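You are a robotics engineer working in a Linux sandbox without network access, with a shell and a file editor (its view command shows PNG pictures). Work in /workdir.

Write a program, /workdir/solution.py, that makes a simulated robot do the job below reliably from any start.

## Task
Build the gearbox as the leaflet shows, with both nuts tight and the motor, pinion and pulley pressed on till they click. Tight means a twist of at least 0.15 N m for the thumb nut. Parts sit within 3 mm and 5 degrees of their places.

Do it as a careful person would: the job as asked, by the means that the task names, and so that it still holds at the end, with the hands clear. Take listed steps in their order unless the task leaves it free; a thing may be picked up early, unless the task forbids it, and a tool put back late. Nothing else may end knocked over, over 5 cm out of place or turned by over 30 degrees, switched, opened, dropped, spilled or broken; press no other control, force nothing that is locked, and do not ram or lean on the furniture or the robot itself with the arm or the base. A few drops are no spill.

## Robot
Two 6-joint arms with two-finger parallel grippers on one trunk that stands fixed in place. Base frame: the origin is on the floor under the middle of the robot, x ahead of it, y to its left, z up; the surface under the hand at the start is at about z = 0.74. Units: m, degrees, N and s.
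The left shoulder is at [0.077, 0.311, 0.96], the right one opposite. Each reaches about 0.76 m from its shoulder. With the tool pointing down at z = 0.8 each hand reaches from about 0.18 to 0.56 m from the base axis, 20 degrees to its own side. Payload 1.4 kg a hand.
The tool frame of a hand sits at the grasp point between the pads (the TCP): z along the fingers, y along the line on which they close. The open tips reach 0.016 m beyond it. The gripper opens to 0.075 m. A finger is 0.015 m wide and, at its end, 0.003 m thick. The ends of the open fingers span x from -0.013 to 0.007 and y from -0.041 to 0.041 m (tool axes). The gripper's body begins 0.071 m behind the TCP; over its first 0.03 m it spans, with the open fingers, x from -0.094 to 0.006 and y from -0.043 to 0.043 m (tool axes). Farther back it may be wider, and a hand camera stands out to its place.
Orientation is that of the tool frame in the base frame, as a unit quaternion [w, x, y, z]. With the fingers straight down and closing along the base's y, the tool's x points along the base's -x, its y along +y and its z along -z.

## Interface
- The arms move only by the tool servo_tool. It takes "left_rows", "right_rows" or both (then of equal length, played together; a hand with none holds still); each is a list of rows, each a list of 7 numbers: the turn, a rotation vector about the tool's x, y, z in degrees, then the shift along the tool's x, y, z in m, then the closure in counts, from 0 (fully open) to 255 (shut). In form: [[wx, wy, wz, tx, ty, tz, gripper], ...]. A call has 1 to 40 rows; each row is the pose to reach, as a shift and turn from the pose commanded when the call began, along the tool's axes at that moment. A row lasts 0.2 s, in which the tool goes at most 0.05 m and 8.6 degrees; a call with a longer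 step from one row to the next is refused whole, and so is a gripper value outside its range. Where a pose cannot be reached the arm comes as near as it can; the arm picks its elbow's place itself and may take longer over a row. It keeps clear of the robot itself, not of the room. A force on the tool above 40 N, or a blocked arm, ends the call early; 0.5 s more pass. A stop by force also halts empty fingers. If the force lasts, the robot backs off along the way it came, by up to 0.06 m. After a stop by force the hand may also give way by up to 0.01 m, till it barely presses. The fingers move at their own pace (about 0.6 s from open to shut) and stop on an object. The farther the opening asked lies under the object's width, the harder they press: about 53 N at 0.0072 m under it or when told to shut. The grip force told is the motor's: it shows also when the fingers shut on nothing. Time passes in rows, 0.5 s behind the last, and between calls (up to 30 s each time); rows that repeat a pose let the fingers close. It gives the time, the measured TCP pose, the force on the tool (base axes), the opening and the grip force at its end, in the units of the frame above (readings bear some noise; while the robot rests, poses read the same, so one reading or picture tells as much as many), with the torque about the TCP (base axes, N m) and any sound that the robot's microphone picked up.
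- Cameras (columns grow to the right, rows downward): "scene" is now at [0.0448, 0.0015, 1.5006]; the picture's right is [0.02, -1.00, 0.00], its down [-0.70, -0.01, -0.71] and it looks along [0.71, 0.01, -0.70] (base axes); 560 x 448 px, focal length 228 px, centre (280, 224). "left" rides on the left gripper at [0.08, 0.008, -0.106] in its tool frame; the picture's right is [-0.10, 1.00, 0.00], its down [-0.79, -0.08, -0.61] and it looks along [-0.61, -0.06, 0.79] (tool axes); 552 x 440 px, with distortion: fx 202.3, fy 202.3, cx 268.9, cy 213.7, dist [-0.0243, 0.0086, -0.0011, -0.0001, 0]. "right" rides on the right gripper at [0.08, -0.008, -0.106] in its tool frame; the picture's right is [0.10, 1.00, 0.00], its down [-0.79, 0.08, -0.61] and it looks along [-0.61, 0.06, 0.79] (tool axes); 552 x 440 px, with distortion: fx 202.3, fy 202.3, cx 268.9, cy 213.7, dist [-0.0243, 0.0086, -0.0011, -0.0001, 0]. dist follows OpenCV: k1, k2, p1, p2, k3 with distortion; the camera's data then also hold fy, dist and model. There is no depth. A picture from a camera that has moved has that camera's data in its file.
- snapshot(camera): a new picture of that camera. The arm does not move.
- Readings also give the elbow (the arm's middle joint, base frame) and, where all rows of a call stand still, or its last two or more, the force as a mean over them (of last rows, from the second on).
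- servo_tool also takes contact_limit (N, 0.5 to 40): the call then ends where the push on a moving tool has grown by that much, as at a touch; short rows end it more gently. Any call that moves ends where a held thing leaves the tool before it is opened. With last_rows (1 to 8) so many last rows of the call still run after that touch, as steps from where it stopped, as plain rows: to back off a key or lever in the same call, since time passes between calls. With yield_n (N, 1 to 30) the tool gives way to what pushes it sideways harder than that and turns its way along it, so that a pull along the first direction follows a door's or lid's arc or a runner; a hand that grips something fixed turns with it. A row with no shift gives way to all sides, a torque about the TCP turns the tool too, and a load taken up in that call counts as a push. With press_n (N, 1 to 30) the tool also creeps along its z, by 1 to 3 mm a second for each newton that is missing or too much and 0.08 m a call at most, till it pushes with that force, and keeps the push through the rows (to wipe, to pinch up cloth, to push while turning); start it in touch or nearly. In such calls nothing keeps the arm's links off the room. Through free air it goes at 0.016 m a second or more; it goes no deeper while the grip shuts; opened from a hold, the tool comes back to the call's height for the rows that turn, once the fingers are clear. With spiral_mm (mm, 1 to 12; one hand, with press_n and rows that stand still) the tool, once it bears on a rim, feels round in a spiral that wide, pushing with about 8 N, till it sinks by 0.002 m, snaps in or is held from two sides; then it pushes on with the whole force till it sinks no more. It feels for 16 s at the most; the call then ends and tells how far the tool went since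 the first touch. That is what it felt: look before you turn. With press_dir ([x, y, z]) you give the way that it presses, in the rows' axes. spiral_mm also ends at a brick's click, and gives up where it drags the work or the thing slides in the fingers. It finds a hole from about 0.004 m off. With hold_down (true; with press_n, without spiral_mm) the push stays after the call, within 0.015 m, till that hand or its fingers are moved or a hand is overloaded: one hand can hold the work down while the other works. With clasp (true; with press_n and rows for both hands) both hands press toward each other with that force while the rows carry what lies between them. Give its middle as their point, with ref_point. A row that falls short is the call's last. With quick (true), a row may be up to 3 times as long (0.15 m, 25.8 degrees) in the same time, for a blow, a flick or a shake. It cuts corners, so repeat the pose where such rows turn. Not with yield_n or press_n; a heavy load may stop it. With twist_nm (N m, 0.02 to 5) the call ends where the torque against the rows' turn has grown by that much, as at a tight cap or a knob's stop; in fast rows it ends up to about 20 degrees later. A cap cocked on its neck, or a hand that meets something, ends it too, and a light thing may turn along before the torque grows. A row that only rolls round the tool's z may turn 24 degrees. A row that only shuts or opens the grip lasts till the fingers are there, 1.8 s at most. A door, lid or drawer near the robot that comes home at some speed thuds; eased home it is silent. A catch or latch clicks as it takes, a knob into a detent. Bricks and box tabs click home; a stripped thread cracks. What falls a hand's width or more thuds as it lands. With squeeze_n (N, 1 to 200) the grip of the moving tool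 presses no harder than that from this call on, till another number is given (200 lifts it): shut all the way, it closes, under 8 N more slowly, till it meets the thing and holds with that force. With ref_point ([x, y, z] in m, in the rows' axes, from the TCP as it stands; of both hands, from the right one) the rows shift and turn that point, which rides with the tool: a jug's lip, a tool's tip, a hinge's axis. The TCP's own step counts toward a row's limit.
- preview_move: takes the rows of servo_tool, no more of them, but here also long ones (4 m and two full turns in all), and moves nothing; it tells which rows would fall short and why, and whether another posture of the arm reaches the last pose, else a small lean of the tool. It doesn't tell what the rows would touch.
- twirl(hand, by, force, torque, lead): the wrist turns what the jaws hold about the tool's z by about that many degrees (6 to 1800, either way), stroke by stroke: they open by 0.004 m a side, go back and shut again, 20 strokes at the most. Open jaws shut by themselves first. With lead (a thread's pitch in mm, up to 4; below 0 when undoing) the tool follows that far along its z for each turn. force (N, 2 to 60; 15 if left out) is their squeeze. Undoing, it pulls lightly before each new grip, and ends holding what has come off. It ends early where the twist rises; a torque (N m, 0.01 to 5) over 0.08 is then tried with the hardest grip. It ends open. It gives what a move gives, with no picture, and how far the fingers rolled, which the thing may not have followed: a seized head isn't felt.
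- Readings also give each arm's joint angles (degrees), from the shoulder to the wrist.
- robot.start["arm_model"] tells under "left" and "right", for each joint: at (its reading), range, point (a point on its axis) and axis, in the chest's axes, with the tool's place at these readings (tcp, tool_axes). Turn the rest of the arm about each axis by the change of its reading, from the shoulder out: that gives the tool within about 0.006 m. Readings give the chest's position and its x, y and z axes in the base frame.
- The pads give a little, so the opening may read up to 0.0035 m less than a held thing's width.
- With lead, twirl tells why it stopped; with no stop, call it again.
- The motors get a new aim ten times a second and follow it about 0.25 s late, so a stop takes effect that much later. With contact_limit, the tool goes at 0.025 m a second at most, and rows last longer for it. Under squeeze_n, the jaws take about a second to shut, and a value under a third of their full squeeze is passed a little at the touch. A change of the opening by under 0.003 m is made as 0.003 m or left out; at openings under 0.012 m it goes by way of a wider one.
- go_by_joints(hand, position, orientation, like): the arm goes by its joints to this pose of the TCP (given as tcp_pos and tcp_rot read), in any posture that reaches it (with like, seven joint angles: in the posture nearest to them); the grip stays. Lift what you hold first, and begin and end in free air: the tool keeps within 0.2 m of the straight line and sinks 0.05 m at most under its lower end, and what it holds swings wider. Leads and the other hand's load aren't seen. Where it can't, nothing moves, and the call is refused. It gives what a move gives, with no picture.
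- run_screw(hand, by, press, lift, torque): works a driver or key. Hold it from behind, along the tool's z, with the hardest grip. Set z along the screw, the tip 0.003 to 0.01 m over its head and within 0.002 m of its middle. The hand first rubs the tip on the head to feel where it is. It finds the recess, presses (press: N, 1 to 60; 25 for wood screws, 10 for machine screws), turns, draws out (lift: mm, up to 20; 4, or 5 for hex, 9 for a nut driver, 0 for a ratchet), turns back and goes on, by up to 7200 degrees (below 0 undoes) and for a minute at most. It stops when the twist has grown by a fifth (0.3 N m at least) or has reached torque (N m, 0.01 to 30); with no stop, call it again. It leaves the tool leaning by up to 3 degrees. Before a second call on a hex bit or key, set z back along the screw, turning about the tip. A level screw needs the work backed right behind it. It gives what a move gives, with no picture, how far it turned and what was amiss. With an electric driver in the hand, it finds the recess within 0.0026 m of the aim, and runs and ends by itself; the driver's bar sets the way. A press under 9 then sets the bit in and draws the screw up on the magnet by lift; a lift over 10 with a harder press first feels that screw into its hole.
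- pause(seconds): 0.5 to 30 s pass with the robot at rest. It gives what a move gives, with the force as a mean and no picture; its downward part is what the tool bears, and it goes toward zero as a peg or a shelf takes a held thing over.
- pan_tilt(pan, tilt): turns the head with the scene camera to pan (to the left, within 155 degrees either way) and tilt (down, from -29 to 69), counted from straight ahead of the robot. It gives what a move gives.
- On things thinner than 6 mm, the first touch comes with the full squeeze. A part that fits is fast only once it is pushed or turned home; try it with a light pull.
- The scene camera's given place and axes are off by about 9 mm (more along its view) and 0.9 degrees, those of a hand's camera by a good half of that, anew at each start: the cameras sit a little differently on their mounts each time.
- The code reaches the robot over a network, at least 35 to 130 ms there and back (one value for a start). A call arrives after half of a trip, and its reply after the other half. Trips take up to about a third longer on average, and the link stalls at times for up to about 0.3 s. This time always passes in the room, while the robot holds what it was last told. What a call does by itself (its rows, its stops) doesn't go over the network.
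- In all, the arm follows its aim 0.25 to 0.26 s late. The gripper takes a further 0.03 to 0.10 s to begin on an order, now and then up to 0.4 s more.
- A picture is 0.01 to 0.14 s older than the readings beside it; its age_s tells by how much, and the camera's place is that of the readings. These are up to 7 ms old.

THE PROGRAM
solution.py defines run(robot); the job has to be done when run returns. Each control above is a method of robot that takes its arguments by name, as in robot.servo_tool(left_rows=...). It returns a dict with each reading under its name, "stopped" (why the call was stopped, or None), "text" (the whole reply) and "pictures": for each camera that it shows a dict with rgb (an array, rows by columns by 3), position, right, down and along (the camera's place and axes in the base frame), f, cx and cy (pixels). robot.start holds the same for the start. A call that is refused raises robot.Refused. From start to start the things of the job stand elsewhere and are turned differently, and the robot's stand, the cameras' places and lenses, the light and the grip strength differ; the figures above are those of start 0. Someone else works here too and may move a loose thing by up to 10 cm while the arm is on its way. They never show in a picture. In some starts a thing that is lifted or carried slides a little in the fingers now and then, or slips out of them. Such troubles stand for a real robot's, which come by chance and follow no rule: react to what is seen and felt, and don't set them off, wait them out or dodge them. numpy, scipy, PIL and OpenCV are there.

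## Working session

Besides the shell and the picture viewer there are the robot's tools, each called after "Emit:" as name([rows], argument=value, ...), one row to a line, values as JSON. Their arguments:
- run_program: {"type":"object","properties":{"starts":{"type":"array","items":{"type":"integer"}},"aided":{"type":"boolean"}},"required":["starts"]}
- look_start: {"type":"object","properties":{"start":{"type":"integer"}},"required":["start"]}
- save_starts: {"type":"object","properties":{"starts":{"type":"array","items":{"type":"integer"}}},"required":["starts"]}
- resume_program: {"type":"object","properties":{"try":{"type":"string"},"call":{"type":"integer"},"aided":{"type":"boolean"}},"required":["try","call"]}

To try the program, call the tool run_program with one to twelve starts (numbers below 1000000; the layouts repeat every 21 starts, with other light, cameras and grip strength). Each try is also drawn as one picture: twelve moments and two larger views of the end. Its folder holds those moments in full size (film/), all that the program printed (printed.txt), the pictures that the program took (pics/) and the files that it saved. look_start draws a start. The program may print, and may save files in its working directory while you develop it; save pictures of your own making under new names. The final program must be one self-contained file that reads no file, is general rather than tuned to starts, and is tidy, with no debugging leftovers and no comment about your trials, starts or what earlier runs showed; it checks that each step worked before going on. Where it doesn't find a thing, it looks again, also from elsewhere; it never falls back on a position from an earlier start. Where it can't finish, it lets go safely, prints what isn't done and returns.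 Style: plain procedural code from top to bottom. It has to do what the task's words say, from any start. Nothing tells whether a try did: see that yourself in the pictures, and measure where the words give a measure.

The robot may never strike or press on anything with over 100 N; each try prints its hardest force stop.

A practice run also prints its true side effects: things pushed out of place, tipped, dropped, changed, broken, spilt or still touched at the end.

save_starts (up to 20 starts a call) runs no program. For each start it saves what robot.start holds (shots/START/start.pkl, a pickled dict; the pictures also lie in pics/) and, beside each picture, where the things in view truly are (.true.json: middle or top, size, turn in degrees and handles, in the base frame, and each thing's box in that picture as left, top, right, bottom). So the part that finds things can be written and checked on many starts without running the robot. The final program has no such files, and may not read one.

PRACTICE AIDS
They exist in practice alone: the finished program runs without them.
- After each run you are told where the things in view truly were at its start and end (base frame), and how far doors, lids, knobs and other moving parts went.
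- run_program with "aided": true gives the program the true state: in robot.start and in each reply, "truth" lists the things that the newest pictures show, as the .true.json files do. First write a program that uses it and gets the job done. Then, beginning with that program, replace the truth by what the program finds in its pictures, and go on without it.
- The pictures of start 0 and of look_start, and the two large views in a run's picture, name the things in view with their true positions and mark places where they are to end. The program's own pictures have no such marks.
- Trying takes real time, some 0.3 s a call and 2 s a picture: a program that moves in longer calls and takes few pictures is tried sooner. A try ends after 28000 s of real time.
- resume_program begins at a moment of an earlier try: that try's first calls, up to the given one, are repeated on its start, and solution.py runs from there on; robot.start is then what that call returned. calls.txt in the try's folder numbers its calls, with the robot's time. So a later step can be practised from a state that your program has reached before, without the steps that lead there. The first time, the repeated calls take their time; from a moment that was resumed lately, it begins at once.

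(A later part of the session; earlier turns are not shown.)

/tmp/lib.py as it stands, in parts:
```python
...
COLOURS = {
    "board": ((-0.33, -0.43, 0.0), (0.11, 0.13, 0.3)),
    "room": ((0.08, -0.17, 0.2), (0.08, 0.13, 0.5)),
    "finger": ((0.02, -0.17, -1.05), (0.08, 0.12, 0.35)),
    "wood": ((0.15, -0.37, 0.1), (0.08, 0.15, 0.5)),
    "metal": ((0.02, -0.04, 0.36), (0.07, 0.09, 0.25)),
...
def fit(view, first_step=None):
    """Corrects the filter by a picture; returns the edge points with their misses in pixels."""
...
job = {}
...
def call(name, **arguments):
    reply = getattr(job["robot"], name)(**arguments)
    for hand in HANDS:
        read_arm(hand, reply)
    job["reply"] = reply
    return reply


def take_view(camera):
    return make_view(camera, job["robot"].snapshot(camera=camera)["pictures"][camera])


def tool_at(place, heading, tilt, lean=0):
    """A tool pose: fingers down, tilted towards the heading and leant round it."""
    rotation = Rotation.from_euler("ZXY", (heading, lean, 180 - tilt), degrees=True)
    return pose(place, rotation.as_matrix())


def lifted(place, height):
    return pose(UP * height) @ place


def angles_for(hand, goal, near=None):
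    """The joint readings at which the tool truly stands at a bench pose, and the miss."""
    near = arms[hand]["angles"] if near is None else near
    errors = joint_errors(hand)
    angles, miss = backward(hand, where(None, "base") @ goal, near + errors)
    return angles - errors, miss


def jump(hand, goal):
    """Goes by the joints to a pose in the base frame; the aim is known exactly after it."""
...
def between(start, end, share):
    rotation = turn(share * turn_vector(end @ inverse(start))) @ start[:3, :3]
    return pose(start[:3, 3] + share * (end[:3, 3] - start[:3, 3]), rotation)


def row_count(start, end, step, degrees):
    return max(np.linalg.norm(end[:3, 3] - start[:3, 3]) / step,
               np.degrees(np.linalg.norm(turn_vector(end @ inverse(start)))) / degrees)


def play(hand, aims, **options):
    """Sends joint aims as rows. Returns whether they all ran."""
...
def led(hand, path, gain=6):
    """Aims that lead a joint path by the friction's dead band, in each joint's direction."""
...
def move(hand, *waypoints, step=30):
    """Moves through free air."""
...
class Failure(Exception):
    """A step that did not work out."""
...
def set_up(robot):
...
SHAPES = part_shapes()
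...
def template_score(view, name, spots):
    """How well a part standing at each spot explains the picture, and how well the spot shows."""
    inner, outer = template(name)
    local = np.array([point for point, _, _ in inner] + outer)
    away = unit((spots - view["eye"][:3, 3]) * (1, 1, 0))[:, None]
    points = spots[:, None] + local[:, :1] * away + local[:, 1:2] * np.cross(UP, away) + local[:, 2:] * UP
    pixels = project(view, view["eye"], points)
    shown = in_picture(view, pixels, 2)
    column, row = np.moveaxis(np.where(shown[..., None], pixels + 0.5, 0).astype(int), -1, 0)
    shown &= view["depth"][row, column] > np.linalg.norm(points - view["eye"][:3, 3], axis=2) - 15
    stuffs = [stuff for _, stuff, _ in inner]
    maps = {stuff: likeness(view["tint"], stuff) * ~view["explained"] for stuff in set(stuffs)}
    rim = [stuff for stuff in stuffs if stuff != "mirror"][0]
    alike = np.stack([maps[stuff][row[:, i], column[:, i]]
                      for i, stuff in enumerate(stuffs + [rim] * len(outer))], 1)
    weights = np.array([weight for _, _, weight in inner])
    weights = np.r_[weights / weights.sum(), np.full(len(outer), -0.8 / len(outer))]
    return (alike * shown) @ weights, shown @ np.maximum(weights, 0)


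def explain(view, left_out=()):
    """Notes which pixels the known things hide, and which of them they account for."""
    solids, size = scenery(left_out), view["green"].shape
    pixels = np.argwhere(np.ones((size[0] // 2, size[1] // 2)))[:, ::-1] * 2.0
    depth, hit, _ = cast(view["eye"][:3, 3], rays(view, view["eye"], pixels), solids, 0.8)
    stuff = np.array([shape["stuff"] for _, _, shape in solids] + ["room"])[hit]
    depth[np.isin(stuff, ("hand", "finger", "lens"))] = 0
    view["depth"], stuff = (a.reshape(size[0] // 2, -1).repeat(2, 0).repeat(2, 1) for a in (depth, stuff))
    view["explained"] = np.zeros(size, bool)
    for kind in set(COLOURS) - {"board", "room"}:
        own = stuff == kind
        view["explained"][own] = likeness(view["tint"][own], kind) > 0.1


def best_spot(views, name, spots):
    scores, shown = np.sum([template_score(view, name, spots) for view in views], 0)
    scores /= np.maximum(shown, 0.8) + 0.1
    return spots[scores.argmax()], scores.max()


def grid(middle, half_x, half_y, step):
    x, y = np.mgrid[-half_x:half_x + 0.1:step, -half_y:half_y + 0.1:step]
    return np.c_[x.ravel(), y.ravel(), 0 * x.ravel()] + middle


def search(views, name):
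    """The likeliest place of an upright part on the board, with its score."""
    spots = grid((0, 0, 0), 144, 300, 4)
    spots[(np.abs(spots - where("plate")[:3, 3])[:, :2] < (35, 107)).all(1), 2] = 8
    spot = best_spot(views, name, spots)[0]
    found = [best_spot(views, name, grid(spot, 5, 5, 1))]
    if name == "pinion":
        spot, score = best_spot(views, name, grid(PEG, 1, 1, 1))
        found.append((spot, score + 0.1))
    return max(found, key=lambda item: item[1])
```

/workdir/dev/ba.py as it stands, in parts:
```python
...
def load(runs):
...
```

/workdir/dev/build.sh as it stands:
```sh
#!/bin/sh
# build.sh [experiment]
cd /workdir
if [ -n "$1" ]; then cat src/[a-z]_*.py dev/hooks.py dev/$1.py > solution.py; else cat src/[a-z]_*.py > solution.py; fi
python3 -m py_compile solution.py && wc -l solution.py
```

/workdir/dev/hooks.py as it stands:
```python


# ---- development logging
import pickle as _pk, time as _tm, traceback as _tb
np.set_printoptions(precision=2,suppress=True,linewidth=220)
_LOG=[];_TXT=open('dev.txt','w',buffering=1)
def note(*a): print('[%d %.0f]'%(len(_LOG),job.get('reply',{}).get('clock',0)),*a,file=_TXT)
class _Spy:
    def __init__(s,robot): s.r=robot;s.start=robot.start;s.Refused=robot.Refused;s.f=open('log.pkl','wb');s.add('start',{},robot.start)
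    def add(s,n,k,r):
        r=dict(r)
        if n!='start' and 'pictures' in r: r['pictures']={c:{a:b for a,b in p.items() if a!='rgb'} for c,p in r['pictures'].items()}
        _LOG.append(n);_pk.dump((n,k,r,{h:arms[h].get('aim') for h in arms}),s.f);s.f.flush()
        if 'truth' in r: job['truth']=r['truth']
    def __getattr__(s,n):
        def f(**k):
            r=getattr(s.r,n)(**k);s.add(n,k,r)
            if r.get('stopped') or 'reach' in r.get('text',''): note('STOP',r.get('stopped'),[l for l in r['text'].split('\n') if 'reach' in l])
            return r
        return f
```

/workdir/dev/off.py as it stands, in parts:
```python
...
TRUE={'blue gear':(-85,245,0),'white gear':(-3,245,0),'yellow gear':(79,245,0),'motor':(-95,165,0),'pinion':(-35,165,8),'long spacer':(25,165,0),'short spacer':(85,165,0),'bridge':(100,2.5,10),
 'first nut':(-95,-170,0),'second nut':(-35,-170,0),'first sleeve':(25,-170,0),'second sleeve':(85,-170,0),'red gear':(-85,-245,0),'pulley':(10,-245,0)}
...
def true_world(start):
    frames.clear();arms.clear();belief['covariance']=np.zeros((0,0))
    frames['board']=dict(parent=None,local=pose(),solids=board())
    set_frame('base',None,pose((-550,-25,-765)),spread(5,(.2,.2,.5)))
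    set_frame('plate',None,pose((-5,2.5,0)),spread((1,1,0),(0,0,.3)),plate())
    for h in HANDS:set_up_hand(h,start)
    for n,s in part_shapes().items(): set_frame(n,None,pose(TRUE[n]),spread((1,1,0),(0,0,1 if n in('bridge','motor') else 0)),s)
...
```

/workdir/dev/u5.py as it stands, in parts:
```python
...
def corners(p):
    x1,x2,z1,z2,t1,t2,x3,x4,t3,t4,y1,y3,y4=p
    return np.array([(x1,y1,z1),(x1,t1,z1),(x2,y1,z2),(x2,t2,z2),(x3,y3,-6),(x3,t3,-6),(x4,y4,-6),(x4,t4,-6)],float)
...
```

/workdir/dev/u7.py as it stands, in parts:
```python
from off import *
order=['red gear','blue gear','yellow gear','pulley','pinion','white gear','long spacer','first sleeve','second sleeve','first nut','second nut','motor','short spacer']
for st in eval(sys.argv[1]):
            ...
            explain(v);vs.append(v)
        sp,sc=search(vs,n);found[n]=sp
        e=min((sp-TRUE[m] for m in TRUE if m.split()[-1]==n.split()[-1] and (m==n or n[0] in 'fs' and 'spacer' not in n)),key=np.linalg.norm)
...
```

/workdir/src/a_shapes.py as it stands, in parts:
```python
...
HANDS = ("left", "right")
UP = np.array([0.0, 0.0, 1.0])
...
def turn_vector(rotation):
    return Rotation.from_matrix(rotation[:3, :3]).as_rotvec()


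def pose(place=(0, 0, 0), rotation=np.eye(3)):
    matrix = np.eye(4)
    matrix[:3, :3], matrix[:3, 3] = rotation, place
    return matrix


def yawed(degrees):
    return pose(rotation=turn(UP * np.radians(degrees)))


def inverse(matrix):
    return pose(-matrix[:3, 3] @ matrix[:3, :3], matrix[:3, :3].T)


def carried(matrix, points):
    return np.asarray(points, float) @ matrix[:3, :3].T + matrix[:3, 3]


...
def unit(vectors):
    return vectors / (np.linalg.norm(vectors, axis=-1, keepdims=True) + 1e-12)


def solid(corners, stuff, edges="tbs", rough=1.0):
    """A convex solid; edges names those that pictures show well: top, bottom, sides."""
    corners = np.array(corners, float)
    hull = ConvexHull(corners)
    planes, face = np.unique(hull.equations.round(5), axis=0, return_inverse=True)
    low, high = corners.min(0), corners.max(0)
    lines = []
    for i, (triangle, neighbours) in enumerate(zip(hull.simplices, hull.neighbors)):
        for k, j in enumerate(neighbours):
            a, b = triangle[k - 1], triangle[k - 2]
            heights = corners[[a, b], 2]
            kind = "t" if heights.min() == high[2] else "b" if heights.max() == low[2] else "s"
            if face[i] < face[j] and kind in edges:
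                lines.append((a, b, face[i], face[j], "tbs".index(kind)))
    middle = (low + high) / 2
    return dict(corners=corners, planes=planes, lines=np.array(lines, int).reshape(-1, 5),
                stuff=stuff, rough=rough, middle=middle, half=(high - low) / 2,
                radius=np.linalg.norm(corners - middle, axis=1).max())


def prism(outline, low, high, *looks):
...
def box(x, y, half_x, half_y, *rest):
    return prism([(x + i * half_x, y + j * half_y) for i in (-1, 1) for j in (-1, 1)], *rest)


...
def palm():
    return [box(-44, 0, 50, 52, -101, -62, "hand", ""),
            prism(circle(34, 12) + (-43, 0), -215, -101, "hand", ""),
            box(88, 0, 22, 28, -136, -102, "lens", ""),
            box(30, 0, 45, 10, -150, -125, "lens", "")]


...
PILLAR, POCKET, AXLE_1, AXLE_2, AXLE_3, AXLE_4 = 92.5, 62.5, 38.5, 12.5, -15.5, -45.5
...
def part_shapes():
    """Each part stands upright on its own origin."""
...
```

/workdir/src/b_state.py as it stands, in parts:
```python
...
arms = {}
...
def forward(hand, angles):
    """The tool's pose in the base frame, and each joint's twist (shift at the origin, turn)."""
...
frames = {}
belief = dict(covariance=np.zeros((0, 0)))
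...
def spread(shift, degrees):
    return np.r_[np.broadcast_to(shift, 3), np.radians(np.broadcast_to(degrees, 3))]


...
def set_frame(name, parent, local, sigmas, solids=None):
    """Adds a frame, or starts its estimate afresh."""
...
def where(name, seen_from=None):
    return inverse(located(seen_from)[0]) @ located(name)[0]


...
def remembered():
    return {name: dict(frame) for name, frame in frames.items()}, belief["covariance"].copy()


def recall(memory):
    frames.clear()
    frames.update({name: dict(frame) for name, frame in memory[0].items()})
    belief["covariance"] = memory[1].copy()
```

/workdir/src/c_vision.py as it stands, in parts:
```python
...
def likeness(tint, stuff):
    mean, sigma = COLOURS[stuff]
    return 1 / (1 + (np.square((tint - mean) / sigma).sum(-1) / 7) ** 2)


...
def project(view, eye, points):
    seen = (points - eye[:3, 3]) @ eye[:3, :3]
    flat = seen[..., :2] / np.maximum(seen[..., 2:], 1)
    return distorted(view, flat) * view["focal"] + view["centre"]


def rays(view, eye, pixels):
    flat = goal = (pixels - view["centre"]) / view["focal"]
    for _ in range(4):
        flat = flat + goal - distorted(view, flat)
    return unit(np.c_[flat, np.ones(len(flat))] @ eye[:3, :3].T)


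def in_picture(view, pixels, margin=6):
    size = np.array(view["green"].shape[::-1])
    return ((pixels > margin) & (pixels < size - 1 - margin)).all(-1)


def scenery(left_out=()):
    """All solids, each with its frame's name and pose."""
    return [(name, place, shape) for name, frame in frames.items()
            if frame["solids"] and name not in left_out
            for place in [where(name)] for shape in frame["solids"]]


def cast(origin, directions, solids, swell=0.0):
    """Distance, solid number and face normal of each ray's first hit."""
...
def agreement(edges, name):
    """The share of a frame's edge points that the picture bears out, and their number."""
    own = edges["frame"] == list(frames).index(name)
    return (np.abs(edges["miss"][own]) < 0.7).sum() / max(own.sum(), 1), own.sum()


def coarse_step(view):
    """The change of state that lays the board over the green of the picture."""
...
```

```bash
cd /workdir/src && python3 - <<'E'
s=open('e_search.py').read()
a=s.index('    stuffs = [stuff for');b=s.index('def best_spot')
s=s[:a]+'''    stuffs = [stuff for _, stuff, _ in inner]
    maps = {stuff: likeness(view["tint"], stuff) for stuff in set(stuffs)}
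    alike = np.stack([maps[stuff][row[:, i], column[:, i]] for i, stuff in enumerate(stuffs)], 1)
    explained = view["explained"][row, column]
    inside = shown[:, :len(inner)] & ~(explained[:, :len(inner)] & (alike > 0.3))
    strange = (shown & ~explained)[:, len(inner):].mean(1)
    weights = np.array([weight for _, _, weight in inner])
    weights /= weights.sum()
    return (alike * inside) @ weights - 0.6 * strange, inside @ weights


def explain(view, left_out=()):
    """Notes how far the known things let the eye see, and which pixels they account for."""
    solids, size = scenery(left_out), view["green"].shape
    pixels = np.argwhere(np.ones((size[0] // 2, size[1] // 2)))[:, ::-1] * 2.0
    depth, hit, _ = cast(view["eye"][:3, 3], rays(view, view["eye"], pixels), solids, 0.8)
    stuff = np.array([shape["stuff"] for _, _, shape in solids] + ["room"])[hit]
    depth[np.isin(stuff, ("hand", "finger", "lens"))] = 0
    view["depth"], stuff = (a.reshape(size[0] // 2, -1).repeat(2, 0).repeat(2, 1) for a in (depth, stuff))
    view["explained"] = view["green"].copy()
    for kind in COLOURS:
        own = stuff == kind
        view["explained"][own] |= likeness(view["tint"][own], kind) > 0.15


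'''+s[b:]
s=s.replace('''    inside = shown[:, :len(inner)] & ~(explained[:, :len(inner)] & (alike > 0.3))''','''    taken = explained & ~view["green"][row, column]
    inside = shown[:, :len(inner)] & ~(taken[:, :len(inner)] & (alike > 0.3))''')
s=s.replace('''    return max(found, key=lambda item: item[1])
''','''    spot, score = max(found, key=lambda item: item[1])
    return pose(spot), score


def search_bridge(views):
    """The likeliest pose of the bridge bar, from a plan of the metal that nothing explains."""
    spots = grid((0, 0, 15), 170, 320, 2)
    plan, seen = np.zeros((2, len(spots)), np.float32)
    for view in views:
        pixels = project(view, view["eye"], spots)
        shown = in_picture(view, pixels, 2)
        column, row = np.where(shown[:, None], pixels + 0.5, 0).astype(int).T
        shown &= view["depth"][row, column] > np.linalg.norm(spots - view["eye"][:3, 3], axis=1) - 15
        plan += shown * likeness(view["tint"][row, column], "metal") * ~view["explained"][row, column]
        seen += shown
    plan = (plan / np.maximum(seen, 1)).reshape(171, 321)
    found = []
    for heading in range(-90, 90, 3):
        x, y, _ = np.abs(carried(yawed(-heading), grid((0, 0, 0), 120, 120, 2))).T
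        inside, near = (x < 10) & (y < 104), (x < 22) & (y < 118)
        kernel = (inside - 0.4 * (near & ~inside)) / inside.sum()
        match = cv2.filter2D(plan, -1, kernel.reshape(121, 121), borderType=cv2.BORDER_CONSTANT)
        found.append((pose(spots[match.argmax()] - 5 * UP) @ yawed(heading), match.max()))
    return max(found, key=lambda item: item[1])
''')
open('e_search.py','w').write(s)
s=open('a_shapes.py').read()
s=s.replace('''    middle = (low + high) / 2
    return dict(corners=corners,''','''    middle = (low + high) / 2
    radius = np.linalg.norm(corners - middle, axis=1).max()
    step = max(1.5, radius / 12)
    ribs = np.vstack([np.linspace(a, b, int(np.linalg.norm(b - a) / step) + 2) for a, b in ribs])
    ribs = ribs[np.unique((ribs / step).round(), axis=0, return_index=True)[1]]
    return dict(corners=corners, ribs=ribs,''').replace('''half=(high - low) / 2,
                radius=np.linalg.norm(corners - middle, axis=1).max())''','''half=(high - low) / 2, radius=radius)''')
s=s.replace('''    lines = []
''','''    lines, ribs = [], []
''').replace('''            if face[i] < face[j] and kind in edges:
                lines.append((a, b, face[i], face[j], "tbs".index(kind)))''','''            if face[i] < face[j]:
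                ribs.append(corners[[a, b]])
                if kind in edges:
                    lines.append((a, b, face[i], face[j], "tbs".index(kind)))''')
s=s.replace('box(88, 0, 22, 28, -136, -102, "lens", "")','box(86, 0, 19, 24, -130, -94, "lens", "")')
open('a_shapes.py','w').write(s)
E
cat > f_plan.py <<'E'


# ---------------------------------------------------------------- planning

TIP = np.array([6.7, 0, 16])
SIDE = {"left": 1, "right": -1}
OTHER = {"left": "right", "right": "left"}

# width: between the pads; low: the fingertips' height on the part; y, seat: its place on the
# plate; entry: the height at which it meets its pin; pressed: whether it has to click home.
PARTS = {
    "motor": dict(width=20, low=16, y=POCKET, seat=8, entry=21, pressed=True),
    "pinion": dict(width=12.5, low=2.5, y=POCKET, seat=33, entry=42, pressed=True),
    "long spacer": dict(width=12, low=9, y=AXLE_1, seat=8, entry=41),
    "short spacer": dict(width=12, low=3, y=AXLE_2, seat=8, entry=33),
    "red gear": dict(width=11, low=25, y=AXLE_4, seat=11, entry=31.5),
    "blue gear": dict(width=45, low=6.5, y=AXLE_3, seat=11, entry=28),
    "yellow gear": dict(width=41, low=6.5, y=AXLE_2, seat=19, entry=33),
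    "white gear": dict(width=37, low=6.5, y=AXLE_1, seat=27, entry=41),
    "first sleeve": dict(width=14, low=24, y=PILLAR, seat=8, entry=64),
    "second sleeve": dict(width=14, low=24, y=-PILLAR, seat=8, entry=64),
    "bridge": dict(width=22, low=-3, y=0, seat=48, entry=64),
    "first nut": dict(width=24, low=4, y=PILLAR, seat=53, entry=64),
    "second nut": dict(width=24, low=4, y=-PILLAR, seat=53, entry=64),
    "pulley": dict(width=36, low=2, y=AXLE_4, seat=54, entry=61, pressed=True),
}


def seat_of(name):
    return where("plate") @ pose((0, PARTS[name]["y"], PARTS[name]["seat"]))


def hand_solids(hand, tool, opening):
    solids = [(hand, tool, shape) for shape in frames[hand]["solids"]]
    for side in (-1, 1):
        place = tool @ pose((0, side * opening / 2, 0))
        solids += [(hand, place, shape) for shape in frames[hand, side]["solids"]]
    return solids


def obstacles(*left_out):
    """The solids on the bench, without the hands and what they hold."""
    held = [name for name, frame in frames.items() if frame["parent"] in HANDS]
    return scenery((*HANDS, *held, *left_out))


def gap_between(place, shape, other_place, other):
    points = carried(inverse(other_place) @ place, shape["ribs"])
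    return (points @ other["planes"][:, :3].T + other["planes"][:, 3]).max(1).min()


def clearance(moving, still, enough=10.0):
    """The least distance between two sets of solids, up to what is enough."""
    middles = np.array([carried(place, shape["middle"]) for _, place, shape in still])
    radii = np.array([shape["radius"] for _, _, shape in still])
    for _, place, shape in moving:
        apart = (carried(inverse(place), middles) @ shape["planes"][:, :3].T
                 + shape["planes"][:, 3]).max(1) - radii
        for i in np.flatnonzero(apart < enough):
            enough = min(enough, gap_between(place, shape, *still[i][1:]),
                         gap_between(*still[i][1:], place, shape))
    return enough


def ease(hand, tool):
    """How many degrees the arm stays from its joints' ends and from full stretch at a pose."""
    start = np.radians([0, 30, 80, 35, 90, 0])
    angles, miss = angles_for(hand, tool, start)
    low, high = arms[hand]["limits"].T
    margins = np.degrees(np.minimum(angles - low, high - angles))
    return -90 if miss > 0.5 else min(margins[2] - 20, 4 * (margins.min() - 6))


def grip_pose(name, heading, tilt, lean=0, along=0):
    """The tool's pose on an upright part, with the fingertips just short of its axis."""
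    tool = tool_at((0, 0, 0), heading, tilt, lean)
    tips = carried(yawed(heading), (-1.5, 0, PARTS[name]["low"])) + (0, along, 0)
    return pose(tips - carried(tool, TIP), tool[:3, :3])


def plan_grip(hand, name):
    """The grip that leaves the most room and reach at the part and at its seat."""
    width, here, seat = PARTS[name]["width"], where(name), seat_of(name)
    round_part = name != "motor"
    if round_part:
        here = pose(here[:3, 3])
    around = obstacles(name)
    loose = [solid for solid in around if solid[2]["stuff"] != "board"]
    plans = []
    for heading in range(-100, 61, 10):
        heading *= SIDE[hand]
        if not round_part and 30 < abs(heading) != 90:
            continue
        for tilt in (28, 34, 40, 46):
            grip = grip_pose(name, heading, tilt)
            reach = min(ease(hand, here @ grip), ease(hand, seat @ grip),
                        ease(hand, lifted(seat @ grip, 45)))
            if reach < 5:
                continue
            room = min(clearance(hand_solids(hand, here @ grip, width + 14), loose, 6),
                       clearance(hand_solids(hand, seat @ grip, width + 5), loose, 6))
            worth = room + min(reach, 40) / 12 - abs(tilt - 32) / 6 - abs(heading + SIDE[hand] * 20) / 50
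            plans.append((worth, heading, tilt, room, reach))
    return max(plans, default=None)


def plan_watch(hand, target, heading, working):
    """A pose from which a hand's camera sees a point from aside, clear of the working hand."""
    side, mount = -SIDE[hand], frames[hand + " camera"]["local"]
    around, choices = obstacles(), []
    for bearing in range(10, 91, 10):
        apart = abs(side * bearing - heading)
        for distance in (150, 180, 210, 250):
            for rise in (40, 70, 100):
                for aside in (0, -20, -35, 20, 35):
                    cost = distance / 30 + abs(min(apart, 110) - 70) / 12 + rise / 40 + abs(aside) / 30
                    choices.append((cost, bearing, distance, rise, aside))
    for _, bearing, distance, rise, aside in sorted(choices):
        eye = target + carried(yawed(side * bearing), (-distance, 0, rise))
        tool = tool_at((0, 0, 0), side * (bearing + aside), 42)
        tool = pose(eye - carried(tool, mount[:3, 3]), tool[:3, :3])
        solids = hand_solids(hand, tool, 75)
        sight = unit(target + [(0, 0, 0), (0, 0, 15), (12, 0, 5), (-12, 0, 5), (0, 12, 5), (0, -12, 5)] - eye)
        if (np.isinf(cast(eye, sight, solids)[0]).all() and clearance(solids, working, 35) >= 35
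                and clearance(solids, around, 18) >= 18 and ease(hand, tool) > 5):
            return tool
    return None
E
cd ../dev; sed -i "s/'a-e'/'a-g'/" off.py; sed -i "s/sp,sc=search(vs,n);found\[n\]=sp/sp,sc=search(vs,n) if n!='bridge' else search_bridge(vs);sp=sp[:3,3];found[n]=sp/; s/order=\['red gear'/order=['bridge','red gear'/" u7.py
python3 u7.py "(0,1,4)" > /tmp/o1 & python3 u7.py "(5,6,7)"; wait; cat /tmp/o1
cat > u8.py <<'E'
from off import *
st=pickle.load(open('/workdir/shots/1/start.pkl','rb'));true_world(st)
for n in PARTS:
    if n!='bridge':
      for h in HANDS:
        if (h=='left')!=(TRUE[n][1]>0) and 'first' not in n: continue
        t=time.time();p=plan_grip(h,n);t1=time.time()
        if p is None: print(n,h,None);continue
        g=grip_pose(n,p[1],p[2]);hov=lifted(seat_of(n),PARTS[n]['entry']-PARTS[n]['seat']+4)
        w=plan_watch(OTHER[h],hov[:3,3],p[1],hand_solids(h,hov@g,PARTS[n]['width'])+hand_solids(h,seat_of(n)@g,PARTS[n]['width']+10))
        print(n,h,np.array(p),'%.1f %.1f'%(t1-t,time.time()-t1),None if w is None else ((w@frames[OTHER[h]+' camera']['local'])[:3,3],w[:3,3]))
    frames[n]['local']=seat_of(n)
E
python3 u8.py
```

```text
5 [0.66 0.72 0.71 0.74 0.81 0.76] 9s bri 0.69(4,0,0) red 0.69(0,1,0) blu 0.89(2,2,0) yel 0.74(3,1,0) pul 0.76(-1,1,0) pin 0.89(1,0,0) whi 0.90(5,1,0) lon 0.91(1,0,0) fir 0.69(0,0,0) sec 0.65(1,-1,0) fir 0.67(1,0,0) sec 0.40(115,6,0) mot 0.89(42,-128,0) sho 0.75(4,2,0)
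6 [0.73 0.78 0.75 0.77 0.79 0.77] 8s bri 0.70(4,1,0) red 0.73(0,0,0) blu 0.89(3,1,0) yel 0.74(0,0,0) pul 0.75(0,2,0) pin 0.97(1,0,0) whi 0.90(4,0,0) lon 0.90(1,-1,0) fir 0.68(0,-1,0) sec 0.64(1,0,0) fir 0.69(0,0,0) sec 0.40(122,220,0) mot 0.90(191,-44,0) sho 0.75(-2,-2,0)
7 [0.76 0.8  0.79 0.73 0.75 0.75] 9s bri 0.71(4,0,0) red 0.71(2,-1,0) blu 0.88(-1,1,0) yel 0.74(-1,0,0) pul 0.83(4,0,0) pin 0.96(0,0,0) whi 0.90(1,2,0) lon 0.91(0,0,0) fir 0.72(-1,2,0) sec 0.68(0,-2,0) fir 0.61(6,1,0) sec 0.49(2,0,0) mot 0.90(187,-37,0) sho 0.73(1,-1,0)
0 [0.78 0.78 0.78 0.67 0.69 0.68] 9s bri 0.71(4,3,0) red 0.77(0,2,0) blu 0.89(2,1,0) yel 0.77(0,-2,0) pul 0.83(-1,2,0) pin 0.94(1,0,0) whi 0.90(4,-1,0) lon 0.88(1,-1,0) fir 0.70(-1,1,0) sec 0.72(-1,0,0) fir 0.65(1,1,0) sec 0.42(116,4,0) mot 0.89(42,-204,0) sho 0.85(3,3,0)
1 [0.71 0.71 0.69 0.74 0.73 0.78] 9s bri 0.71(4,-2,0) red 0.85(2,0,0) blu 0.90(0,0,0) yel 0.80(-1,-2,0) pul 0.87(1,0,0) pin 0.97(0,0,0) whi 0.89(0,2,0) lon 0.86(1,-1,0) fir 0.75(0,1,0) sec 0.72(1,0,0) fir 0.65(2,1,0) sec 0.48(0,0,0) mot 0.89(187,-28,0) sho 0.70(-160,-6,0)
4 [0.74 0.77 0.74 0.73 0.8  0.76] 9s bri 0.72(6,0,0) red 0.71(1,1,0) blu 0.89(0,1,0) yel 0.75(-1,0,0) pul 0.78(0,-1,0) pin 0.86(0,0,0) whi 0.90(2,0,0) lon 0.89(0,1,0) fir 0.69(-1,2,0) sec 0.65(2,-3,0) fir 0.68(1,0,0) sec 0.36(3,1,0) mot 0.88(167,-56,0) sho 0.71(-160,-6,0)
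motor left [ 4.67  0.   28.    2.49 38.93] 0.2 0.4 (array([ -90.51, -169.92,  125.  ]), array([ 11.59, -90.  ,  98.98]))
pinion left [  5.99 -10.    34.     3.19  46.59] 0.4 0.5 (array([-130.  , -151.51,  146.  ]), array([-15.58, -90.53, 119.98]))
long spacer left [  3.27 -90.    28.     3.85  17.93] 0.5 0.6 (array([-251.2 ,   -2.41,  115.  ]), array([-164.54,   94.02,   88.98]))
short spacer left [  6.   -20.    34.     3.    42.49] 0.6 0.5 (array([-165.7 , -176.51,  137.  ]), array([ -42.43, -136.33,  110.98]))
red gear right [ 8.31 20.   34.    5.96 32.22] 0.5 0.6 (array([-90.51, 191.92, 135.5 ]), array([-131.07,   68.09,  110.53]))
blue gear left [  6.67 -80.    34.     6.    26.48] 0.5 0.4 (array([-251.2 ,  -56.41,  102.  ]), array([-164.54,   40.02,   75.98]))
yellow gear left [  3.09 -70.    46.     5.02  16.82] 0.5 0.3 (array([-251.2 ,  -28.41,   77.  ]), array([-130.94,  -76.87,   50.98]))
white gear left [  7.15 -80.    34.     5.77  34.91] 0.5 0.5 (array([-251.2 ,   -2.41,  115.  ]), array([-164.54,   94.02,   88.98]))
first sleeve left [  3.84 -40.    46.     6.     6.83] 0.6 0.3 (array([-221.51,  -30.  ,  108.  ]), array([-91.93, -34.4 ,  81.98]))
first sleeve right [ 5.33 20.   46.    5.35 27.79] 0.8 0.3 (array([-165.7 ,  286.51,  108.  ]), array([-41.86, 245.94,  83.03]))
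second sleeve right [ 8.67 20.   34.    6.   36.03] 0.5 0.6 (array([-48.41, 156.2 , 108.  ]), array([-109.87,   41.29,   83.03]))
first nut left [  6.38 -40.    34.     4.    37.35] 0.5 0.5 (array([-221.51,  -30.  ,  168.  ]), array([-91.93, -34.4 , 141.98]))
first nut right [ 3.36 20.   46.    4.   20.33] 0.8 0.4 (array([-165.7 ,  286.51,  138.  ]), array([-41.86, 245.94, 113.03]))
second nut right [ 7.   20.   34.    4.   50.04] 0.5 0.5 (array([-165.7 ,  101.51,  168.  ]), array([-41.86,  60.94, 143.03]))
pulley right [ 7.51 60.   34.    5.56 37.05] 0.5 0.4 (array([-251.2 ,    0.41,  165.  ]), array([-130.26,   48.94,  140.03]))
```

```bash
cd /workdir/src && python3 - <<'E'
s=open('e_search.py').read()
a=s.index('    explained = view["explained"][row, column]');b=s.index('    weights = np.array([weight')
s=s[:a]+'''    explained = view["explained"][row, column]
    taken = view["covered"][row, column] & (explained | (stuffs[-1] in PALE))
    inside = shown[:, :len(inner)] & ~(taken[:, :len(inner)] & (alike > 0.2))
    strange = (shown & ~explained)[:, len(inner):].mean(1)
'''+s[b:]
s=s.replace('''    view["explained"] = view["green"].copy()
''','''    view["covered"], view["explained"] = ~np.isin(stuff, ("board", "room")), view["green"].copy()
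''').replace('''SHAPES = part_shapes()
''','''SHAPES = part_shapes()
PALE = ("steel", "grey")
''').replace('spots = grid((0, 0, 15), 170, 320, 2)','spots = grid((0, 0, 13), 170, 320, 2)').replace('spots[match.argmax()] - 5 * UP','spots[match.argmax()] - 3 * UP')
open('e_search.py','w').write(s)
s=open('f_plan.py').read()
s=s.replace('for aside in (0, -20, -35, 20, 35):','for aside in (-45, -32, -18, 0, 20):').replace('abs(aside) / 30','abs(aside + 25) / 40').replace('clearance(solids, working, 35) >= 35','clearance(solids, working, 28) >= 28')
open('f_plan.py','w').write(s)
E
cat > g_skills.py <<'E'


# ---------------------------------------------------------------- looking and travelling

def look(hand):
    """Takes a picture with a hand's camera and corrects the filter by it."""
    view = take_view(hand)
    slot = frames[hand]["slot"]
    belief["covariance"][slot, slot] += np.diag(np.repeat([0, np.radians(0.02)], 6) ** 2)
    memory = remembered()
    for attempt in range(3):
        recall(memory)
        belief["covariance"][slot, slot] += np.diag(np.repeat([0, np.radians(attempt / 2)], 6) ** 2)
        first = attempt == 2 or not arms[hand].get("aligned")
        view["edges"] = fit(view, coarse_step(view) if first else None)
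        shares, counts = np.array([agreement(view["edges"], name) for name in ("board", "plate")]).T
        if shares @ counts > 0.5 * counts.sum():
            arms[hand]["aligned"] = True
            return view
    recall(memory)
    view["edges"], view["eye"] = None, where(view["frame"])
    return view


def load_of(hand):
    return [name for name, frame in frames.items() if frame["parent"] == hand and name in PARTS]


def solids_at(hand, tool):
    """The hand and what it holds, with the tool at a pose."""
    solids = hand_solids(hand, tool, arms[hand]["gap"])
    for name in load_of(hand):
        solids += [(name, tool @ frames[name]["local"], shape) for shape in SHAPES[name]]
    return solids


def travel(hand, goal):
    """Goes up, across as low as is safe, and down to a pose."""
    start = where(hand)
    around = obstacles() + solids_at(OTHER[hand], where(OTHER[hand]))
    count = int(row_count(start, goal, 20, 10)) + 2
    for extra in range(0, 160, 12):
        height = max(start[2, 3], goal[2, 3]) + extra
        rise, fall = lifted(start, height - start[2, 3]), lifted(goal, height - goal[2, 3])
        if all(clearance(solids_at(hand, between(rise, fall, share)), around, 14) >= 14
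               for share in np.linspace(0, 1, count)):
            return move(hand, rise, rise, fall, fall, goal)
    raise Failure("the way is blocked")


def settle(hand, goal, across=0.8, upright=1.5, tries=6):
    """Corrects the tool till it stands at a pose within the given millimetres."""
    for _ in range(tries):
        miss = goal[:3, 3] - where(hand)[:3, 3]
        if np.hypot(*miss[:2]) < across and abs(miss[2]) < upright:
            return True
        play(hand, led(hand, [angles_for(hand, goal)[0]], 1))
    return False


ORDER = ("bridge", "red gear", "blue gear", "yellow gear", "pulley", "pinion", "white gear",
         "long spacer", "first sleeve", "second sleeve", "first nut", "second nut", "motor",
         "short spacer")


def survey():
    views = []
    for hand in HANDS:
        move(hand, tool_at((-110, SIDE[hand] * 190, 135), -SIDE[hand] * 20, 30))
        views.append(look(hand))
        move(hand, tool_at((-50, SIDE[hand] * 200, 130), SIDE[hand] * 10, 30))
        views.append(look(hand))
    for name in ORDER:
        for view in views:
            explain(view)
        place, score = search_bridge(views) if name == "bridge" else search(views, name)
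        note(name, place[:3, 3], score)
        set_frame(name, None, place, spread((3, 3, 0), (0, 0, 3 * (name in ("bridge", "motor")))), SHAPES[name])
E
cat > ../dev/x2.py <<'E'
def run(robot):
    robot=_Spy(robot);set_up(robot)
    survey()
    h='left';arm=arms[h]
    for spot,az in(((-80,60),-20),((50,-30),-30)):
        arm['opening']=0
        g=grip_pose('pulley',az,33);g[2,3]-=2
        goal=pose((*spot,0))@g
        if spot[0]>0: goal=pose((-5+20,-30,8))@g
        travel(h,lifted(goal,12));look(h);settle(h,lifted(goal,4));look(h)
        q0=angles_for(h,goal)[0]
        for d in list(range(0,90,5)):
            play(h,[angles_for(h,lifted(goal,-d))[0]]*2)
            r=job['reply'];F=np.array(r[h+'_ft_force'])
            note('push',d,'tip',carried(where(h),TIP),'lead',np.degrees(arm['aim']-arm['angles']),'F',F,'M',r[h+'_moment'])
            if d%15==0:
                T0=where(h);look(h);T=where(h);note('  seen',carried(T,TIP),np.degrees(turn_vector(T@inverse(T0))))
            if np.linalg.norm(F)>24 or np.linalg.norm(carried(where(h),TIP)[:2]-carried(goal,TIP)[:2])>12: break
        for d in range(d,-10,-10):
            play(h,[angles_for(h,lifted(goal,-d))[0]]*2);r=job['reply']
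            note('back',d,'tip',carried(where(h),TIP),'lead',np.degrees(arm['aim']-arm['angles']),'F',r[h+'_ft_force'])
        move(h,lifted(goal,30));look(h)
    # joint moves for fine positioning
    goal=tool_at((-5,40,100),-30,33);travel(h,goal)
    for it in range(10):
        q=angles_for(h,goal)[0];before=arm['angles']
        aim=led(h,[q],2)[0];t=job['reply']['clock']
        try: jump(h,forward(h,aim)[0])
        except robot.Refused as e: note('refused',e);break
        note('jump',goal[:3,3]-where(h)[:3,3],np.degrees(arm['aim']-arm['angles']),job['reply']['clock']-t)
    r=call('servo_tool',left_rows=[[0,0,0,0,0,0,255]]*3);note(r['text'])
E
../dev/build.sh x2; cd ../dev;  python3 u7.py "(0,1)" > /tmp/o1 & python3 u7.py "(5,6)"; wait; cat /tmp/o1
```

```text
1159 solution.py
5 [0.66 0.72 0.71 0.74 0.81 0.76] 9s bri 0.69(8,-2,0) red 0.69(0,1,0) blu 0.88(2,1,0) yel 0.73(0,0,0) pul 0.79(-1,1,0) pin 0.89(1,0,0) whi 0.94(152,-377,0) lon 0.90(1,0,0) fir 0.73(0,0,0) sec 0.65(1,-1,0) fir 0.66(1,0,0) sec 0.39(123,173,0) mot 0.93(197,-285,0) sho 0.88(6,0,0)
6 [0.73 0.78 0.75 0.77 0.79 0.77] 8s bri 0.70(10,0,0) red 0.73(0,0,0) blu 0.89(3,1,0) yel 0.74(0,0,0) pul 0.79(0,2,0) pin 0.97(1,0,0) whi 0.90(152,-349,0) lon 0.90(0,-1,0) fir 0.72(-1,0,0) sec 0.65(0,-1,0) fir 0.69(0,0,0) sec 0.42(125,213,0) mot 0.92(198,-304,0) sho 0.86(6,1,0)
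0 [0.78 0.78 0.78 0.67 0.69 0.68] 9s bri 0.71(8,3,0) red 0.77(0,2,0) blu 0.89(2,1,0) yel 0.76(0,1,0) pul 0.85(-1,2,0) pin 0.94(1,0,0) whi 0.92(152,-215,0) lon 0.87(0,-1,0) fir 0.76(-1,1,0) sec 0.72(1,-2,0) fir 0.64(-1,0,0) sec 0.39(124,160,0) mot 0.92(196,-35,0) sho 0.89(3,1,0)
1 [0.71 0.71 0.69 0.74 0.73 0.78] 9s bri 0.70(8,-2,0) red 0.85(2,0,0) blu 0.90(0,0,0) yel 0.78(-1,-1,0) pul 0.88(2,0,0) pin 0.97(0,0,0) whi 0.94(147,-338,0) lon 0.85(1,1,0) fir 0.79(1,1,0) sec 0.70(0,1,0) fir 0.64(2,1,0) sec 0.48(-1,0,0) mot 0.91(197,-50,0) sho 0.88(23,-138,0)
```

Emit:
run_program(starts=[1,5])

```text
start 1: the program ran to its end; ended at 83 s after 68 calls; force stops 0; side effects: none; picture: runs/008_start1/film.png
truly, at the start (base frame, m): white double gear middle [0.547, 0.27, 0.772], turned -90.0 degrees; yellow double gear middle [0.629, 0.27, 0.772], turned -90.0 degrees; blue double gear middle [0.465, 0.27, 0.772], turned -90.0 degrees; red output gear middle [0.465, -0.22, 0.79], turned -90.0 degrees; long spacer middle [0.575, 0.19, 0.774], turned -90.0 degrees; short spacer middle [0.635, 0.19, 0.77], turned -90.0 degrees; pillar sleeve middle [0.575, -0.145, 0.785], turned -90.0 degrees; pillar sleeve middle [0.635, -0.145, 0.785], turned -90.0 degrees; bridge bar middle [0.65, 0.027, 0.777], turned -90.0 degrees; gearbox motor middle [0.455, 0.19, 0.782], turned -90.0 degrees; pinion gear middle [0.515, 0.19, 0.778], turned -90.0 degrees; thumb nut middle [0.455, -0.145, 0.772], turned -90.0 degrees; thumb nut middle [0.515, -0.145, 0.772], turned -90.0 degrees; output pulley middle [0.56, -0.22, 0.771], turned -90.0 degrees
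truly, at the end (base frame, m): white double gear middle [0.547, 0.27, 0.772], turned -90.0 degrees; yellow double gear middle [0.629, 0.27, 0.772], turned -90.0 degrees; blue double gear middle [0.465, 0.27, 0.772], turned -90.0 degrees; red output gear middle [0.465, -0.22, 0.79], turned -90.0 degrees; pillar sleeve middle [0.575, -0.145, 0.785], turned -90.0 degrees; pillar sleeve middle [0.635, -0.145, 0.785], turned -90.0 degrees; bridge bar middle [0.65, 0.027, 0.777], turned -90.0 degrees; gearbox motor middle [0.455, 0.19, 0.782], turned -90.0 degrees; thumb nut middle [0.455, -0.145, 0.772], turned -90.0 degrees; thumb nut middle [0.515, -0.145, 0.772], turned -90.0 degrees; output pulley middle [0.56, -0.22, 0.771], turned -90.0 degrees; gearbox plate middle [0.545, 0.027, 0.797], turned -90.0 degrees; gearbox board middle [0.55, 0.025, 0.759], turned -90.0 degrees; gearbox leaflet middle [0.819, 0.056, 0.873], turned -92.0 degrees

start 5: the program ran to its end; ended at 87 s after 72 calls; force stops 0; side effects: none; picture: runs/008_start5/film.png
truly, at the start (base frame, m): white double gear middle [0.547, 0.27, 0.772], turned -90.0 degrees; yellow double gear middle [0.629, 0.27, 0.772], turned -90.0 degrees; blue double gear middle [0.465, 0.27, 0.772], turned -90.0 degrees; red output gear middle [0.465, -0.22, 0.79], turned -90.0 degrees; long spacer middle [0.575, 0.19, 0.774], turned -90.0 degrees; short spacer middle [0.635, 0.19, 0.77], turned -90.0 degrees; pillar sleeve middle [0.575, -0.145, 0.785], turned -90.0 degrees; pillar sleeve middle [0.635, -0.145, 0.785], turned -90.0 degrees; bridge bar middle [0.65, 0.027, 0.777], turned -90.0 degrees; gearbox motor middle [0.455, 0.19, 0.782], turned -90.0 degrees; pinion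 gear middle [0.515, 0.19, 0.778], turned -90.0 degrees; thumb nut middle [0.455, -0.145, 0.772], turned -90.0 degrees; thumb nut middle [0.515, -0.145, 0.772], turned -90.0 degrees; output pulley middle [0.56, -0.22, 0.771], turned -90.0 degrees
truly, at the end (base frame, m): white double gear middle [0.547, 0.27, 0.772], turned -90.0 degrees; yellow double gear middle [0.629, 0.27, 0.772], turned -90.0 degrees; blue double gear middle [0.465, 0.27, 0.772], turned -90.0 degrees; red output gear middle [0.465, -0.22, 0.79], turned -90.0 degrees; short spacer middle [0.635, 0.19, 0.77], turned -90.0 degrees; pillar sleeve middle [0.575, -0.145, 0.785], turned -90.0 degrees; pillar sleeve middle [0.635, -0.145, 0.785], turned -90.0 degrees; bridge bar middle [0.65, 0.027, 0.777], turned -90.0 degrees; gearbox motor middle [0.455, 0.19, 0.782], turned -90.0 degrees; thumb nut middle [0.455, -0.145, 0.772], turned -90.0 degrees; thumb nut middle [0.515, -0.145, 0.772], turned -90.0 degrees; output pulley middle [0.56, -0.22, 0.771], turned -90.0 degrees; gearbox plate middle [0.545, 0.027, 0.797], turned -90.0 degrees; gearbox board middle [0.55, 0.025, 0.759], turned -90.0 degrees; gearbox leaflet middle [0.834, 0.0, 0.873], turned -90.0 degrees
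```

```bash
cd /workdir; head -14 runs/008_start5/dev.txt | cut -d' ' -f3- | tr '\n' ';' | tr -s ' '; echo; tail -n +15 runs/008_start5/dev.txt | cut -d' ' -f3- | tr -s ' ' | head -52; grep jump runs/008_start1/dev.txt | cut -d' ' -f3- | tr -s ' '
```

```text
bridge [102. 2. 10.] 0.6463845;red gear [ -86. -245. 0.] 0.7466101258963753;blue gear [-84. 244. 0.] 0.8756249862697136;yellow gear [ 79. 245. 0.] 0.8894287816861958;pulley [ 7. -243. 0.] 0.8185978680396904;pinion [-36. 165. 8.] 0.9001545934506395;white gear [ 0. 245. 0.] 0.941910685357514;long spacer [ 26. 165. 0.] 0.8231270556593243;first sleeve [ 92. -169. 0.] 0.5081394888536747;second sleeve [ 116. -210. 0.] 0.46829370544718246;first nut [ -34. -169. 0.] 0.5264857894705498;second nut [ -97. -171. 0.] 0.4901048332878717;motor [ 116. -124. 0.] 0.9319158800373332;short spacer [ 88. 165. 0.] 0.8716377365280782;
push 0 tip [-81.44 61.19 2.8 ] lead [ 0.1 0.38 0.17 -0.66 0.11 0.14] F [-2.5 1.6 0.6] M [0.01, 0.02, -0.02]
 seen [-81.74 60.73 2.86] [-0.05 0.01 -0.12]
push 5 tip [-80.15 59.77 0.98] lead [ 0.03 0.77 0.14 -0.52 0.14 0.2 ] F [-2.4 0.9 2.4] M [-0.02, 0.04, -0.01]
push 10 tip [-78.71 59.35 0.89] lead [ 0.08 1.33 0.42 -1.11 0.21 0.25] F [-1.8 1.2 2.8] M [0.0, 0.09, -0.03]
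push 15 tip [-77.03 58.07 0.81] lead [ 0.06 1.93 0.49 -1.26 0.27 0.25] F [-1.8 1.2 5. ] M [0.03, 0.06, 0.03]
 seen [-76.71 58.13 0.98] [-0.02 -0.03 0.04]
push 20 tip [-74.12 57.19 0.94] lead [ 0.1 2.46 0.69 -1.36 0.17 0.2 ] F [-2.6 2. 7.7] M [0.01, 0.03, 0.0]
push 25 tip [-71.72 55.72 0.82] lead [ 0.08 3.01 0.76 -1.33 0.21 0.23] F [-4.3 2.2 9.7] M [0.0, -0.01, 0.02]
push 30 tip [-69. 54.13 0.89] lead [ 0.05 3.61 0.65 -0.96 0.16 0.27] F [-4.3 3.2 12.2] M [-0.02, -0.04, 0.01]
 seen [-68.5 53.82 1.01] [-0.09 -0. 0.06]
back 30 tip [-67.7 53.52 0.92] lead [ 0.07 3.39 1.06 -1.1 0.2 0.19] F [-5.1, 2.6, 11.5]
back 20 tip [-67.5 53.93 1.12] lead [0.13 1.93 0.87 0.55 0.2 0.13] F [-1.6, 0.4, 6.2]
back 10 tip [-67.49 54.03 1.47] lead [0.13 0.59 0.46 2.42 0.16 0.14] F [1.3, -1.1, 0.6]
back 0 tip [-74.08 58.16 1.58] lead [ 0.21 -0.28 0.1 1.87 0.19 0.21] F [2.5, -1.1, -1.9]
push 0 tip [ 14.1 -29.18 10.29] lead [-0.02 0.09 0.34 -0.41 -0.13 0.11] F [ 2.5 -1. -0.4] M [-0.03, -0.02, 0.01]
 seen [ 13.73 -29.48 10.31] [ 0. 0.03 -0.02]
push 5 tip [ 16.33 -29.54 10.28] lead [ 0.09 0.58 0.28 -0.23 -0.03 0.12] F [ 6.6 -3.7 -0.5] M [0.07, 0.06, -0.01]
push 10 tip [ 16.03 -30.69 8.44] lead [-0.04 0.89 0.36 -0.52 -0.12 0.02] F [-0.7 0.9 3.1] M [0.02, 0.07, -0.02]
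push 15 tip [ 17.08 -30.72 8.46] lead [ 0.03 1.38 0.45 -0.82 -0.03 0.09] F [-2.6 1.7 3.1] M [0.06, 0.07, 0.05]
 seen [ 16.56 -31.35 8.83] [-0. -0.02 -0.06]
push 20 tip [ 18.64 -32.29 8.73] lead [-0.04 1.78 0.67 -0.93 -0.09 0.01] F [-1.2 0.9 3.7] M [0.06, 0.03, 0.03]
push 25 tip [ 20.22 -33.75 8.33] lead [-0.09 2.12 0.86 -0.98 -0.1 0.11] F [-1. 0. 5.2] M [0.07, 0.02, -0.01]
push 30 tip [ 22.6 -34.79 8.28] lead [-0.08 2.5 1. -0.9 -0.2 -0.06] F [-2.6 1. 5.4] M [0.06, 0.03, 0.04]
 seen [ 22.37 -34.81 8.88] [-0.09 -0.02 -0.07]
push 35 tip [ 23.85 -35.88 8.58] lead [-0.05 3.23 0.54 -0.59 0.03 0.09] F [-7. 3.8 7.8] M [-0.01, -0.05, 0.02]
back 35 tip [ 23.85 -35.88 8.58] lead [-0.05 3.22 0.55 -0.59 0.03 0.09] F [-7.1, 4.2, 8.4]
back 25 tip [ 23.83 -36.09 8.84] lead [-0.06 2.07 0.62 0.39 0.06 0.07] F [-6.4, 4.2, 4.8]
back 15 tip [ 23.52 -36.49 9.33] lead [-0.15 1.15 0.24 1.66 -0.09 0.02] F [-9.7, 5.8, 3.3]
back 5 tip [ 22.44 -35.06 9.52] lead [-0.06 0.12 0.26 2.08 0.01 0.06] F [-0.9, 0.1, 0.9]
back -5 tip [ 18.7 -32.69 10.14] lead [-0.06 -0.41 -0.43 2.27 -0.07 -0.01] F [1.8, -2.2, -1.1]
jump [-3.84 2.1 -3.23] [-0.28 -1.06 -0.13 -0.45 -0.33 -0.33] 0.8000000000000114
jump [-3.67 0.87 -3.19] [-0.15 -1. 0.46 -0.27 -0.23 -0.36] 0.8999999999999915
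jump [-3.26 1.83 -3.24] [-0.01 -0.91 0.28 -0.17 -0.15 -0.12] 0.7999999999999972
jump [-2.6 0.7 -2.64] [-0.09 -0.98 0.38 -0.06 -0.27 0.07] 0.9000000000000057
jump [-3.17 1.51 -3.32] [ 0.02 -0.92 0.34 -0.44 -0.25 -0.15] 0.7999999999999972
jump [-3.07 1.72 -3.52] [ 0.04 -0.91 0.36 -0.35 -0.07 -0.23] 0.9000000000000057
jump [-3.07 1.74 -3.66] [-0.04 -0.84 0.25 -0.23 0. -0.01] 0.7999999999999972
jump [-2.49 0.4 -2.63] [-0.11 -0.7 -0.19 0.31 -0.11 0.09] 0.9000000000000057
jump [ 0.42 0.49 -1.58] [-0.06 -0.61 0.14 -0.01 -0.25 -0.08] 0.7999999999999972
jump [-2.82 1.11 -2.63] [-0.12 -0.89 0.23 -0.51 -0.06 -0.09] 0.8999999999999915
clock: 86.8
0.0691, 0.8581]
0.216, 0.944, -0.078]
-2.2, -1.1]
[2.42, -1.41, -0.47]
-0.01, 0.03]


[24.3, 47.9, 0.0, 66.6, 36.5, 86.8, -0.6]
0.211, 1.1369]
-0.1684, 0.8996]
0.116, 0.953, -0.01]
jump [ 0.31 -1.43 1.48] [-0.21 -0.97 0.51 -0.72 -0.3 -0.33] 0.7999999999999972
jump [-0.34 0.62 1.02] [ 0.14 -0.89 -0.14 -0.09 0.29 0.04] 0.9000000000000057
jump [-0.19 1.21 -0.27] [ 0.03 -0.69 -1.13 1.17 0.08 0.2 ] 0.7999999999999972
jump [-0.12 -0.79 -1.35] [-0.09 -0.3 -0.49 0.14 0.08 -0.03] 0.8999999999999915
jump [-2.11 1.84 -2.35] [ 0. -0.08 0.12 -0.17 -0.06 0.02] 0.9000000000000057
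jump [ 1.05 -0.97 0.29] [-0.2 0.18 0.26 0.23 -0.32 0.07] 0.7999999999999972
jump [-0.06 -0.87 0.01] [ 0.11 0.26 0.26 -0.57 0.09 0.02] 0.9000000000000057
jump [0.72 0.8 0.11] [ 0.2 0.24 0.35 -0.78 0.19 -0.01] 0.8999999999999915
jump [ 0.13 -0.2 0.41] [ 0.06 0.2 0.35 -0.74 0.27 -0.02] 0.9000000000000057
jump [-0.93 1.26 -0.14] [0.05 0.21 0.03 0.03 0.1 0.14] 0.7999999999999972
```

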